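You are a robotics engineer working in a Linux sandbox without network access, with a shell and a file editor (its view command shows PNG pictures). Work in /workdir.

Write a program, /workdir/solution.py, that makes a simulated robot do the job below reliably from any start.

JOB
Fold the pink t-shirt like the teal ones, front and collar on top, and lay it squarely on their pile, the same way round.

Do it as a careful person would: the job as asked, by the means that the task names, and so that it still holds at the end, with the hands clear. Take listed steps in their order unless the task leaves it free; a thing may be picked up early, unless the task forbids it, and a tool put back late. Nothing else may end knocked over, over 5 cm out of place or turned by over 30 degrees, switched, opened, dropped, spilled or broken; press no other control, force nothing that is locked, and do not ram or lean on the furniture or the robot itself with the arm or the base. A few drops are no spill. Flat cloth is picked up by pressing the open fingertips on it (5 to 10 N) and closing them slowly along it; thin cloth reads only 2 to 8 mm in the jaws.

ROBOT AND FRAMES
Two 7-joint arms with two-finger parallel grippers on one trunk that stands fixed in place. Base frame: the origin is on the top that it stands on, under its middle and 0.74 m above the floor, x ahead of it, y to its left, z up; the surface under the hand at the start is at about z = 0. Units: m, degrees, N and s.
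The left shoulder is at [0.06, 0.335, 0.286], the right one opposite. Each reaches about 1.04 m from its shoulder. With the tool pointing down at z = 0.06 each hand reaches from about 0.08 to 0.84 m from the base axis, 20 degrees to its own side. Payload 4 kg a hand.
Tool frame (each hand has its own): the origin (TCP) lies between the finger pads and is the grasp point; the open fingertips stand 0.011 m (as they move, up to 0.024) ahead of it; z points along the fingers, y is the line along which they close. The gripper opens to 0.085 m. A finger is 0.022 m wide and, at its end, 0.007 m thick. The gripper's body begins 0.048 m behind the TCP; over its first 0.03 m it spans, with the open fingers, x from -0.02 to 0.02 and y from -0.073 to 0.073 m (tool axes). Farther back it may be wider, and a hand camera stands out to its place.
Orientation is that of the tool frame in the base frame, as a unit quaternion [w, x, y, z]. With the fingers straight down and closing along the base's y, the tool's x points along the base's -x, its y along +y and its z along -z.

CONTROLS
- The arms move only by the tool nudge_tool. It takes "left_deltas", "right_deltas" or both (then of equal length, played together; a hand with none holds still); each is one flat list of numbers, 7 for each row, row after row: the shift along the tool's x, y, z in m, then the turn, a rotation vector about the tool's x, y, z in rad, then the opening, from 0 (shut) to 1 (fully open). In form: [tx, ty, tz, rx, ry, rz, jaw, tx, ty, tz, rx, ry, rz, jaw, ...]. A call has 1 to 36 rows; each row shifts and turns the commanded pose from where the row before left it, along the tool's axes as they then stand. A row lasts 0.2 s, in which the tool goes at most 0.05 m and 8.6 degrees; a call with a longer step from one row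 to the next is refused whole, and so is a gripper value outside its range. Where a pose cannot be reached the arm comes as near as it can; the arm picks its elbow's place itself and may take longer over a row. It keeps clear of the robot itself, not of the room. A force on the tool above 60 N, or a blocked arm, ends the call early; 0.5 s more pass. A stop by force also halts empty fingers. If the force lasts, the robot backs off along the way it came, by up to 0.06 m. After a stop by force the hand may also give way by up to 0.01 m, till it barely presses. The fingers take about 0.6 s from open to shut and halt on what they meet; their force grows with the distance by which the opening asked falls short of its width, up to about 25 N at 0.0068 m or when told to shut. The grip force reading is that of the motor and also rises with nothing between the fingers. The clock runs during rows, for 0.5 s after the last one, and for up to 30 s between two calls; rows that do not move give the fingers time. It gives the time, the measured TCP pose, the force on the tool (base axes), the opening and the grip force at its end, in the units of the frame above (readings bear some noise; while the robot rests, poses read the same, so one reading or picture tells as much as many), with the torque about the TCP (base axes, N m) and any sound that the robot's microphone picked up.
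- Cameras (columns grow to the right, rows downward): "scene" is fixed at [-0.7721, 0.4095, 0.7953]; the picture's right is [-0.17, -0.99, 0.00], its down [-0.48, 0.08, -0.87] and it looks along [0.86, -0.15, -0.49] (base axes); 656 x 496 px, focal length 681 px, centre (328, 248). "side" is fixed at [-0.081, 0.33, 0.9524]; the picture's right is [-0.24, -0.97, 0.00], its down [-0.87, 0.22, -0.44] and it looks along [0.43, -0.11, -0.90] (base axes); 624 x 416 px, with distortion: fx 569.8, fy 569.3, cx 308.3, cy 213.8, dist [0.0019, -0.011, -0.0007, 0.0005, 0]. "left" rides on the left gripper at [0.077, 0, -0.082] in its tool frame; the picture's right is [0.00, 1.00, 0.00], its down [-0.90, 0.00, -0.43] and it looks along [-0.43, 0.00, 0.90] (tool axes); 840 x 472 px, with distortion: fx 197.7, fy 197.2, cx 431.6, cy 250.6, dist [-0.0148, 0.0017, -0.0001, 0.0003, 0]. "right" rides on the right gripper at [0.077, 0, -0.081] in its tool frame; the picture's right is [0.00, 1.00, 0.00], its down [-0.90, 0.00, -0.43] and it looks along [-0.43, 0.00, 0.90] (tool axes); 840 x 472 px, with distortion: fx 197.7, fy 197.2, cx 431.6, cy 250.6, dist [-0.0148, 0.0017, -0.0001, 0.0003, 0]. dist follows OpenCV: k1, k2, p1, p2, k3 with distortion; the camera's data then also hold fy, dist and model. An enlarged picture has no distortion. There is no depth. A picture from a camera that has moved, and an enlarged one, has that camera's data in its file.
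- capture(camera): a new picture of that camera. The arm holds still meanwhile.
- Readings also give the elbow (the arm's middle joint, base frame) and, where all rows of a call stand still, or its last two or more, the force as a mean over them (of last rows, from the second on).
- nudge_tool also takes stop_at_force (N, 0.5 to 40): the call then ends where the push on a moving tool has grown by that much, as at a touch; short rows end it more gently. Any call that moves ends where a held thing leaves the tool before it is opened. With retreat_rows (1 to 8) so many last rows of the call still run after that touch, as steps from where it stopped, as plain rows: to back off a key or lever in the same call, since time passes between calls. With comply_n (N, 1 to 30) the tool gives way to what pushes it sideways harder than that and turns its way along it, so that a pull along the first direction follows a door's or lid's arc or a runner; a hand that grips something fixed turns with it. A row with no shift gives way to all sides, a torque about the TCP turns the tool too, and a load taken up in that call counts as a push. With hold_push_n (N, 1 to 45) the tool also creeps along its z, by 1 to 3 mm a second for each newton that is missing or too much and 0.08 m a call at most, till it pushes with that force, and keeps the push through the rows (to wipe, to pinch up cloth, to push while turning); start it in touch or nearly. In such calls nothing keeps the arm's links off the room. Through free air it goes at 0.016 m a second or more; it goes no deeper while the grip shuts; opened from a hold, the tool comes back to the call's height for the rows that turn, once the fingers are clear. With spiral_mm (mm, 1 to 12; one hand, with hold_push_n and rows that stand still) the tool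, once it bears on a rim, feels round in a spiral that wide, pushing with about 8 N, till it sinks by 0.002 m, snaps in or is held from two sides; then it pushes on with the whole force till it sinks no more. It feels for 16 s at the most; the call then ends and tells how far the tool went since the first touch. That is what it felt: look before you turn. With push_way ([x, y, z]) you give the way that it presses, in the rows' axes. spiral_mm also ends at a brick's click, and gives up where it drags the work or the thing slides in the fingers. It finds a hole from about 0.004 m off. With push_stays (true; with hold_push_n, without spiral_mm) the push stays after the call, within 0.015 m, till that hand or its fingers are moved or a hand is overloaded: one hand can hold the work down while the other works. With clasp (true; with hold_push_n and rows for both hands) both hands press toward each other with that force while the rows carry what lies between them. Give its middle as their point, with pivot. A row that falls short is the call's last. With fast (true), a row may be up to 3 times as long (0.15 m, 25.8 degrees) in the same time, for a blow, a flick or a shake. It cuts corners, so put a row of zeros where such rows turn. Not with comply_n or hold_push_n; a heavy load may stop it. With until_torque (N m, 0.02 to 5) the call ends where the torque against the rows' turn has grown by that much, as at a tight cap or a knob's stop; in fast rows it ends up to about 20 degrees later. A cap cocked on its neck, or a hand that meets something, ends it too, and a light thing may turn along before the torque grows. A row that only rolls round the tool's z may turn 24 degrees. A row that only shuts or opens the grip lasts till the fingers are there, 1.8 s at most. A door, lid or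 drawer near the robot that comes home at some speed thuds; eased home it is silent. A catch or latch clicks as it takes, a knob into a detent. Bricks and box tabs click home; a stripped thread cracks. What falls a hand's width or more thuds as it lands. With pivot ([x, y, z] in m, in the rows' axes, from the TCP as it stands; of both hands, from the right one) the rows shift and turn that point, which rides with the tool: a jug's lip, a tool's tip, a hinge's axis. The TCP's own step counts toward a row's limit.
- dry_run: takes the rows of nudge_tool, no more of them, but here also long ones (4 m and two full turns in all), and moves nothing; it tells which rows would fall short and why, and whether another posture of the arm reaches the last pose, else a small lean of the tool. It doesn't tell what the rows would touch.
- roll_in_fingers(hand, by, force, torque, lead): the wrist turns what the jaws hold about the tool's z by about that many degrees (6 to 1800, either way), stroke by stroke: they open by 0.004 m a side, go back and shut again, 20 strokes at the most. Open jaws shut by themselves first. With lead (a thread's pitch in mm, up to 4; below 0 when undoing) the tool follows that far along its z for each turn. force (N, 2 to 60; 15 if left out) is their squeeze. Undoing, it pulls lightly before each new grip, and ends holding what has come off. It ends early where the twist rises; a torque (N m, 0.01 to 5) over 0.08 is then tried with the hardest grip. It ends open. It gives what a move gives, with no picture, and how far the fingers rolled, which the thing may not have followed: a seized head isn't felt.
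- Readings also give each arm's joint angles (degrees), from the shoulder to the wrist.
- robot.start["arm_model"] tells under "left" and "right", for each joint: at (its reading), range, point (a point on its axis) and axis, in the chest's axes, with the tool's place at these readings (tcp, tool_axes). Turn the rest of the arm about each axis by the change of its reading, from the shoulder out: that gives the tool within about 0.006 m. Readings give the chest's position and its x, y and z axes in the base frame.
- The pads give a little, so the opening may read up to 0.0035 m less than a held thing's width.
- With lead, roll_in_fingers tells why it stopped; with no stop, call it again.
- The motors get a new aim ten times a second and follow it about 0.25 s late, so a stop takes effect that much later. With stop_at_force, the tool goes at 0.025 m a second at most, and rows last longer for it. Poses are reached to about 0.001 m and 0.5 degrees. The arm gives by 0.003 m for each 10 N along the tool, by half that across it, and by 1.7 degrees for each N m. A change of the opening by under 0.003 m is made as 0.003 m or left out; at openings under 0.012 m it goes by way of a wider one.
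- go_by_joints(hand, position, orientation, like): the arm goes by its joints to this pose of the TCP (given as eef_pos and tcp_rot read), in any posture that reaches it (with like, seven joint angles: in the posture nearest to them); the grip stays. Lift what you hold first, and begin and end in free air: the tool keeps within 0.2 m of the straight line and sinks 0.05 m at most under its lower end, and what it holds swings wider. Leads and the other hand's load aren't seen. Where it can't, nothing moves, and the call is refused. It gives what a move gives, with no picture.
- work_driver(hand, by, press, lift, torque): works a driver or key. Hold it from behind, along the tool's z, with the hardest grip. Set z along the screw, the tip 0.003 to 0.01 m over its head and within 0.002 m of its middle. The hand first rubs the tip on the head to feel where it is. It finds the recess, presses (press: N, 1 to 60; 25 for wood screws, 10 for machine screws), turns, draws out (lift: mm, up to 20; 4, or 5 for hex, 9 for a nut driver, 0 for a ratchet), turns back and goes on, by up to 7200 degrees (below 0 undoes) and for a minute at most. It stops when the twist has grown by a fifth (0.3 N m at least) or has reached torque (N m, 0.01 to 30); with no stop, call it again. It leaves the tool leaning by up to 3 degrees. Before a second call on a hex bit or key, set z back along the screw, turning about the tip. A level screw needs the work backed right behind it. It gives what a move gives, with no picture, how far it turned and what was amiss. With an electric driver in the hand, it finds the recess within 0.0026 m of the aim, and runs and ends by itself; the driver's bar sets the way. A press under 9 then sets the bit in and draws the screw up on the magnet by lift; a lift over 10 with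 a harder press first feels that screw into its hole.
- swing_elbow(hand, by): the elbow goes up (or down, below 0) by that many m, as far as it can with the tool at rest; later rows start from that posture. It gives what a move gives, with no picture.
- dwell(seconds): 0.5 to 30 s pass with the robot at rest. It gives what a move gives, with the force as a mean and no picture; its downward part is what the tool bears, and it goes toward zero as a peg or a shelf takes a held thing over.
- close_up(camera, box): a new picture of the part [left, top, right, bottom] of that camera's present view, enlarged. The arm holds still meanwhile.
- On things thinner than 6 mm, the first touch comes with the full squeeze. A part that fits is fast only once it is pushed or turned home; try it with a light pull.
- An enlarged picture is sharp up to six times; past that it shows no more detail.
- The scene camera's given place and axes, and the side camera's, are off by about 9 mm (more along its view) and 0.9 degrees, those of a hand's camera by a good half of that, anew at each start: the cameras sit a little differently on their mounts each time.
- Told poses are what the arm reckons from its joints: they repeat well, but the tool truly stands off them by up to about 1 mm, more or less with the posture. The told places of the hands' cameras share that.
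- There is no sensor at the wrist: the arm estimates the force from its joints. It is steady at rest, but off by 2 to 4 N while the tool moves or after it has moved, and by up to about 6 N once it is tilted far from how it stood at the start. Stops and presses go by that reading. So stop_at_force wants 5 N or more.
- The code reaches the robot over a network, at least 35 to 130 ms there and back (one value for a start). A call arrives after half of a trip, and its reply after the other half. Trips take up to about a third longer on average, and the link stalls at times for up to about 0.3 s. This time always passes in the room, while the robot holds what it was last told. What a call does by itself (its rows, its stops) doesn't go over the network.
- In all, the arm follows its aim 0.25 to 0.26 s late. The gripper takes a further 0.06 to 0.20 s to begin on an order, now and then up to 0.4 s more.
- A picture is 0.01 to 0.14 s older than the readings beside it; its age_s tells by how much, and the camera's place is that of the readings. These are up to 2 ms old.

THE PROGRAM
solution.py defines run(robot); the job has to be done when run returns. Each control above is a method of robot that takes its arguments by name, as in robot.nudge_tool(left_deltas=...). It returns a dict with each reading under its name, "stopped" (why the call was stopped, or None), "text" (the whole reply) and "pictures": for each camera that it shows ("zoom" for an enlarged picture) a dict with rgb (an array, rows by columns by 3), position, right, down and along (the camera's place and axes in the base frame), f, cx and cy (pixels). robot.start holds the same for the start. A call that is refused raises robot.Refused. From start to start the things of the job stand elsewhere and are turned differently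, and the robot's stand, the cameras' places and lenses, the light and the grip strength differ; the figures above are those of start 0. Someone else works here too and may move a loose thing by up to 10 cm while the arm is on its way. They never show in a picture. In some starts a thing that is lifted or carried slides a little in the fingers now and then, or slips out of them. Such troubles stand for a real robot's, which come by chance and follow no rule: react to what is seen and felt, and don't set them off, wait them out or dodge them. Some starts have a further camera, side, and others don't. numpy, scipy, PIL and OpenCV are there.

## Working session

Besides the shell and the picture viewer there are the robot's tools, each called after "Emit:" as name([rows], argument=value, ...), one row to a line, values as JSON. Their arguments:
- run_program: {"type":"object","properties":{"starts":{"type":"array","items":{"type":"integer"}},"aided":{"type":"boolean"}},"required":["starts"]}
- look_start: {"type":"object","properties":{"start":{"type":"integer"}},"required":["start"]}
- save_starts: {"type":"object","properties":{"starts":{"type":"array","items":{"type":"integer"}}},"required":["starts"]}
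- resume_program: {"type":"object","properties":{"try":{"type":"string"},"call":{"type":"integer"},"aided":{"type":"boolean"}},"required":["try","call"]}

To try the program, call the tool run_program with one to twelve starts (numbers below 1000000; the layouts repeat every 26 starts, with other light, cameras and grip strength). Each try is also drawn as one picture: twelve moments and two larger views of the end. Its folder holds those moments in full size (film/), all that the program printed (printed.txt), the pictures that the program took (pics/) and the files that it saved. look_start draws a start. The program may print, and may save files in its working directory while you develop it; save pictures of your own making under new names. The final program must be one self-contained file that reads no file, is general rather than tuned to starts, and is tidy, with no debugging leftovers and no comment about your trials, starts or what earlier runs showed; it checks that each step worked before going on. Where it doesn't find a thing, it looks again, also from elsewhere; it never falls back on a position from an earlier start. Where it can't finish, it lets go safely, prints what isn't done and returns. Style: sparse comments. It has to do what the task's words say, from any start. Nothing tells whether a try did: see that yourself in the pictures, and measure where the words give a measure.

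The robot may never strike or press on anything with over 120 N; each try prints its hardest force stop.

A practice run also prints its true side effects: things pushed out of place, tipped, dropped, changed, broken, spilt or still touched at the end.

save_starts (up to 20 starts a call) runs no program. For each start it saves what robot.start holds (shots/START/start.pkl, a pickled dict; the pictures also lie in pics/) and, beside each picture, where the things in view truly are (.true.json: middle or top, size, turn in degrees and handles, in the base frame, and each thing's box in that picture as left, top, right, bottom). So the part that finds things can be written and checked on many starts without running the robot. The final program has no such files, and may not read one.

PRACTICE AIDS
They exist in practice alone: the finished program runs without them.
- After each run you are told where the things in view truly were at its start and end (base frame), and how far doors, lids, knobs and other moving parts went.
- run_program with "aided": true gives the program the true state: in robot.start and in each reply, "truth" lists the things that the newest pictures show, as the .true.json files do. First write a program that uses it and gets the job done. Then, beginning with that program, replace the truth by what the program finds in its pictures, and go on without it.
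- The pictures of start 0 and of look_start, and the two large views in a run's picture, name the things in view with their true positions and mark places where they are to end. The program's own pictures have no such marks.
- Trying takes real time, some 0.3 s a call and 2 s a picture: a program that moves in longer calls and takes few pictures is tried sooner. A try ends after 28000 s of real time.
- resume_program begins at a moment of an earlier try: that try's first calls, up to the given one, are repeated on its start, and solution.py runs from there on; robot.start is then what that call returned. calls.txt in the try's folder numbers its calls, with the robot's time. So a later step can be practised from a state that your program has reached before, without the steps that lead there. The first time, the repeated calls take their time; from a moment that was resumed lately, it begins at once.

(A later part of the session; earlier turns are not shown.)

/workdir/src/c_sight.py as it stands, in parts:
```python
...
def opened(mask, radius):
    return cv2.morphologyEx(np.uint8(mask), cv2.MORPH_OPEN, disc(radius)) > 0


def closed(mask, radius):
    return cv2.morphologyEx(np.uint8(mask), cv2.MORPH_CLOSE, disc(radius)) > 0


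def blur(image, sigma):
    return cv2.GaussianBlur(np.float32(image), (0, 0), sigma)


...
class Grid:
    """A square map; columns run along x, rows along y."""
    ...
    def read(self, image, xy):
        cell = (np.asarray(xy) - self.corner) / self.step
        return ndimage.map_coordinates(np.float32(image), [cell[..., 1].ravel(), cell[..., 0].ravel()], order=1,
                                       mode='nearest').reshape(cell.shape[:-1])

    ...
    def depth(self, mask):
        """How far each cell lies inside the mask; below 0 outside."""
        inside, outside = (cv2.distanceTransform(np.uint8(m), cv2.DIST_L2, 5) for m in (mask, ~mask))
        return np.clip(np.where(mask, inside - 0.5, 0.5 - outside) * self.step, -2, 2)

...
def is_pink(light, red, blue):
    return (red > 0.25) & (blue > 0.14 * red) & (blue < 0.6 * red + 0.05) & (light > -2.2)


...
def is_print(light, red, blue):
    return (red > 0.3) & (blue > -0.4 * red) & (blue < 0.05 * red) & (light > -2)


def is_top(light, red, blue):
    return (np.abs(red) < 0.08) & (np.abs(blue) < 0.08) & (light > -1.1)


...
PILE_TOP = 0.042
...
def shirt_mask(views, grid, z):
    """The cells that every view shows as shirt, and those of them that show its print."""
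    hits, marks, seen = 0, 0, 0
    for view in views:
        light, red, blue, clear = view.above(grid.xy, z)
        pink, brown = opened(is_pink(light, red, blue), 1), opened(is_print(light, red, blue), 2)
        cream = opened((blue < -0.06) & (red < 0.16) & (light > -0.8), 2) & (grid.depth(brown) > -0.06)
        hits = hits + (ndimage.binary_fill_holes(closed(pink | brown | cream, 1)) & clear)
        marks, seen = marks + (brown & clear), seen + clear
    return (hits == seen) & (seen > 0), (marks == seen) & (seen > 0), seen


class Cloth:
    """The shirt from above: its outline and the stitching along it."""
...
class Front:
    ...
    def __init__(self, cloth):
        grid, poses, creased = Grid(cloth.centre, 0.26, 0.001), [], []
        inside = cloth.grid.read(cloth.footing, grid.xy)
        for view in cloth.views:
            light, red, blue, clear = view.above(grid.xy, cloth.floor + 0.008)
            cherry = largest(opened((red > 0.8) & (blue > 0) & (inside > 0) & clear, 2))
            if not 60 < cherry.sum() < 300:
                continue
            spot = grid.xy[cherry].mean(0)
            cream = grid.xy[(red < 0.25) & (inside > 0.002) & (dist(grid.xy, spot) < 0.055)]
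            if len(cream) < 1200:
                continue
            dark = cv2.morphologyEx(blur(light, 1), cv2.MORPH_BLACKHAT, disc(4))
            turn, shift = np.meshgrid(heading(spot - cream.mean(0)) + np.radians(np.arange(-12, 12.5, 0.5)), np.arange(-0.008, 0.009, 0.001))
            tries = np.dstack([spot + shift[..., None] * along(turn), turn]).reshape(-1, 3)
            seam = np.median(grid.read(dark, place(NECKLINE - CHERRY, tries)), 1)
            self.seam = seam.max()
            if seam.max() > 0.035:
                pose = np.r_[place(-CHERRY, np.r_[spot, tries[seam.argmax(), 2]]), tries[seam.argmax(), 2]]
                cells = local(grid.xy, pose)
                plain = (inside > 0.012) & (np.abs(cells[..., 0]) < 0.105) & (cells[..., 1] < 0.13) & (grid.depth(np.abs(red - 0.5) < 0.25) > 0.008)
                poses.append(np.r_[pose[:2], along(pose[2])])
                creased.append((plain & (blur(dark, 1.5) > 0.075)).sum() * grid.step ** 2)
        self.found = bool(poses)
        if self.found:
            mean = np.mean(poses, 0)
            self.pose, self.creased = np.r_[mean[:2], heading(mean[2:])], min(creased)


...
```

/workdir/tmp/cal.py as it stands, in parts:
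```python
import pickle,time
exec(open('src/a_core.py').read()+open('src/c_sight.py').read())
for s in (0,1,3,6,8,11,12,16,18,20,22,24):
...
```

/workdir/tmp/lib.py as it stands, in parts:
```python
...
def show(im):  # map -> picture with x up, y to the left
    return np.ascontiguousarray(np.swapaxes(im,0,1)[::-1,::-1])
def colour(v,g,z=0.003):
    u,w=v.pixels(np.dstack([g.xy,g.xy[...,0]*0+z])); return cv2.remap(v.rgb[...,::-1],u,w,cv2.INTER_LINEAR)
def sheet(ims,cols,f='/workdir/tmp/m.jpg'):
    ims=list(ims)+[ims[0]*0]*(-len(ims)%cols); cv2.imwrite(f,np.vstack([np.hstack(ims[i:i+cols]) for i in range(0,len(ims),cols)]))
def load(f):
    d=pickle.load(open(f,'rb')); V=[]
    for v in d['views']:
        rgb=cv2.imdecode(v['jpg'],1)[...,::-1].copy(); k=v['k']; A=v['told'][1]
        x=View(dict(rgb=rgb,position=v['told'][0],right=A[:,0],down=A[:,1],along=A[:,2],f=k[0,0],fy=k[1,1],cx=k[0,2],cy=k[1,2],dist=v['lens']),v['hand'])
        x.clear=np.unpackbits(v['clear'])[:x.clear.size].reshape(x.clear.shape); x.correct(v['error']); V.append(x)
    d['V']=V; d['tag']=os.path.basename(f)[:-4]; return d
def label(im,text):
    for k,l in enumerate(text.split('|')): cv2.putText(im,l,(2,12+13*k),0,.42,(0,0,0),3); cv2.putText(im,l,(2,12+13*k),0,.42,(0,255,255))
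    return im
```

```bash
cd /workdir; python3 - <<'EOF'
p='src/c_sight.py'; s=open(p).read()
old=s[s.index("        pink, brown = opened(is_pink"):s.index("        marks, seen = marks + (brown")]
s=s.replace(old,"""        pink, brown = opened(is_pink(light, red, blue), 1), opened(is_print(light, red, blue), 2)
        near = grid.depth(brown | opened(is_cherry(light, red, blue), 1)) > -0.075
        cream = opened((blur(red - blue, 1) > 0.07) & (red < 0.3) & (light > -0.9) & near, 2)
        hits = hits + (ndimage.binary_fill_holes(closed(pink | brown | cream, 1)) & clear)
""")
s=s.replace("""def is_top(""","""def is_cherry(light, red, blue):
    return (red > 0.8) & (blue > 0)


def is_top(""")
s=s.replace("opened((red > 0.8) & (blue > 0) & (inside > 0) & clear, 2)","opened(is_cherry(light, red, blue) & (inside > 0) & clear, 2)")
open(p,'w').write(s)
EOF
python3 tmp/c2.py 014 16 5 9 4 11 1 0 7 10 2 3 12 | grep -v pilelook
cat > tmp/c3.py <<'EOF'
exec(open('/workdir/tmp/lib.py').read())
ims=[]
for f in sorted(glob.glob(sys.argv[1])):
    d=load(f); fl=(PILE_TOP+0.012)*f.endswith('_pile.pkl'); c=Cloth(d['V'],d['spot'],d['edges'],fl)
    if not c.found: continue
    g=Grid(c.centre,0.25,0.002); im=colour(d['V'][0],g,fl+0.004)[:251,:251].copy()
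    cv2.polylines(im,[np.int32((c.rim-g.corner)/g.step)],True,(0,255,0)); ims.append(label(show(im),f.split('/')[-2][4:]+' '+d['tag']))
sheet(ims,8)
EOF
python3 tmp/c3.py 'runs/014_start*/k*_[hp][aei][ale][fpe].pkl'
```

```text
16 k06_half True 0.125 0 True True {1: 0.218, -1: 0.211} {1: 0.189, -1: 0.194} [1, 1] 0.218 [-0.168  0.162] -0.029 {1: 0.217, -1: 0.217} 0.1
5 k06_half True 0.099 0 True False {1: 0.217, -1: 0.214} {1: 0.186, -1: 0.186} [1, 1] 0.217 [-0.165  0.163] 0.003 {1: 0.233, -1: 0.209} 0.1
9 k06_half True 0.125 0 True True {1: 0.215, -1: 0.215} {1: 0.194, -1: 0.192} [1, 1] 0.215 [-0.168  0.165] 0.014 {1: 0.215, -1: 0.202} 0.1
4 k06_half True 0.125 0 True True {1: 0.213, -1: 0.21} {1: 0.192, -1: 0.2} [1, 1] 0.216 [-0.171  0.157] -0.046 {1: 0.198, -1: 0.219} 0.1
11 k06_half True 0.107 0 True True {1: 0.212, -1: 0.209} {1: 0.205, -1: 0.197} [1, 1] 0.221 [-0.164  0.163] 0.044 {1: 0.213, -1: 0.216} 0.1
1 k06_half True 0.091 0 True True {1: 0.209, -1: 0.21} {1: 0.201, -1: 0.201} [1, 1] 0.221 [-0.166  0.16 ] -0.001 {1: 0.216, -1: 0.208} 0.1
0 k07_half True 0.112 0 True True {1: 0.206, -1: 0.213} {1: 0.195, -1: 0.194} [1, 1] 0.214 [-0.172  0.151] 0.008 {1: 0.209, -1: 0.228} 0.1
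7 k06_half True 0.096 0 True False {1: 0.214, -1: 0.212} {1: 0.205, -1: 0.209} [1, 0] 0.227 [-0.169  0.159] -0.024 {1: 0.229, -1: 0.224} 0.1
10 k06_half True 0.105 64 True True {1: 0.211, -1: 0.211} {1: 0.2, -1: 0.199} [1, 1] 0.22 [-0.165  0.161] 0.006 {1: 0.212, -1: 0.174} 0.1
2 k10_half True 0.09 0 True False {1: 0.217, -1: 0.219} {1: 0.186, -1: 0.189} [1, 1] 0.219 [-0.166  0.16 ] -0.016 {1: 0.197, -1: 0.232} 0.1
3 k10_half True 0.096 0 True False {1: 0.22, -1: 0.22} {1: 0.216, -1: 0.211} [0, 1] 0.234 [-0.161  0.166] 0.028 {1: 0.21, -1: 0.203} 0.1
12 k08_half True 0.087 0 True False {1: 0.227, -1: 0.224} {1: 0.185, -1: 0.178} [1, 1] 0.227 [-0.159  0.149] 0.04 {1: 0.168, -1: 0.178} 0.1
16 k08_pile True 0.111 0 [-0.087, -0.107, 0.087, 0.111, 0.001, 0.003, 0.003, 0.004, 0.956, -0.005, 0.02, -0.015] []
5 k08_pile True 0.103 0 [-0.084, -0.112, 0.097, 0.116, 0.004, 0.003, 0.006, 0.006, 0.921, 0.003, 0.034, -0.039] ['its collar is not in the middle of the collar end']
9 k08_pile True 0.105 0 [-0.093, -0.116, 0.095, 0.109, 0.002, 0.004, 0.002, 0.004, 0.927, -0.008, 0.02, 0.015] []
4 k08_pile False -1 -1000000 [-0.103, -0.11, 0.094, 0.111, 0.003, 0.003, 0.009, 0.026, 0.836] ['it is not square', 'its front and collar are not on top']
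11 k08_pile True 0.093 40 [-0.09, -0.106, 0.102, 0.118, 0.004, 0.002, 0.01, 0.011, 0.888, 0.0, 0.016, -0.027] []
1 k08_pile True 0.121 0 [-0.102, -0.106, 0.092, 0.118, 0.002, 0.005, 0.01, 0.002, 0.898, -0.005, 0.012, 0.042] []
0 k09_pile True 0.136 0 [-0.074, -0.118, 0.094, 0.111, 0.004, 0.004, 0.014, 0.004, 0.888, -0.005, 0.019, -0.058] []
7 k08_pile True 0.083 0 [-0.09, -0.122, 0.085, 0.129, 0.003, 0.004, 0.015, 0.006, 0.879, 0.014, 0.019, -0.06] ['its edges are off those of the pile', 'it is not the size of the others']
10 k08_pile True 0.125 0 [-0.087, -0.107, 0.114, 0.127, 0.005, 0.002, 0.014, 0.01, 0.854, -0.012, 0.02, 0.003] ['its edges are off those of the pile']
2 k12_pile False -1 -1000000 [-0.085, -0.11, 0.105, 0.114, 0.018, 0.004, 0.005, 0.032, 0.789] ['it is not square', 'its front and collar are not on top']
3 k12_pile True 0.123 562 [-0.074, -0.172, 0.092, 0.128, 0.01, 0.011, 0.016, 0.031, 0.786, -0.013, 0.011, 0.055] ['its edges are off those of the pile', 'it is not the size of the others', 'it is not square', 'it is not smooth']
12 k10_pile False -1 -1000000 [-0.114, -0.137, 0.112, 0.119, 0.02, 0.033, 0.038, 0.018, 0.698] ['its edges are off those of the pile', 'it is not the size of the others', 'it is not square', 'its front and collar are not on top']
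```

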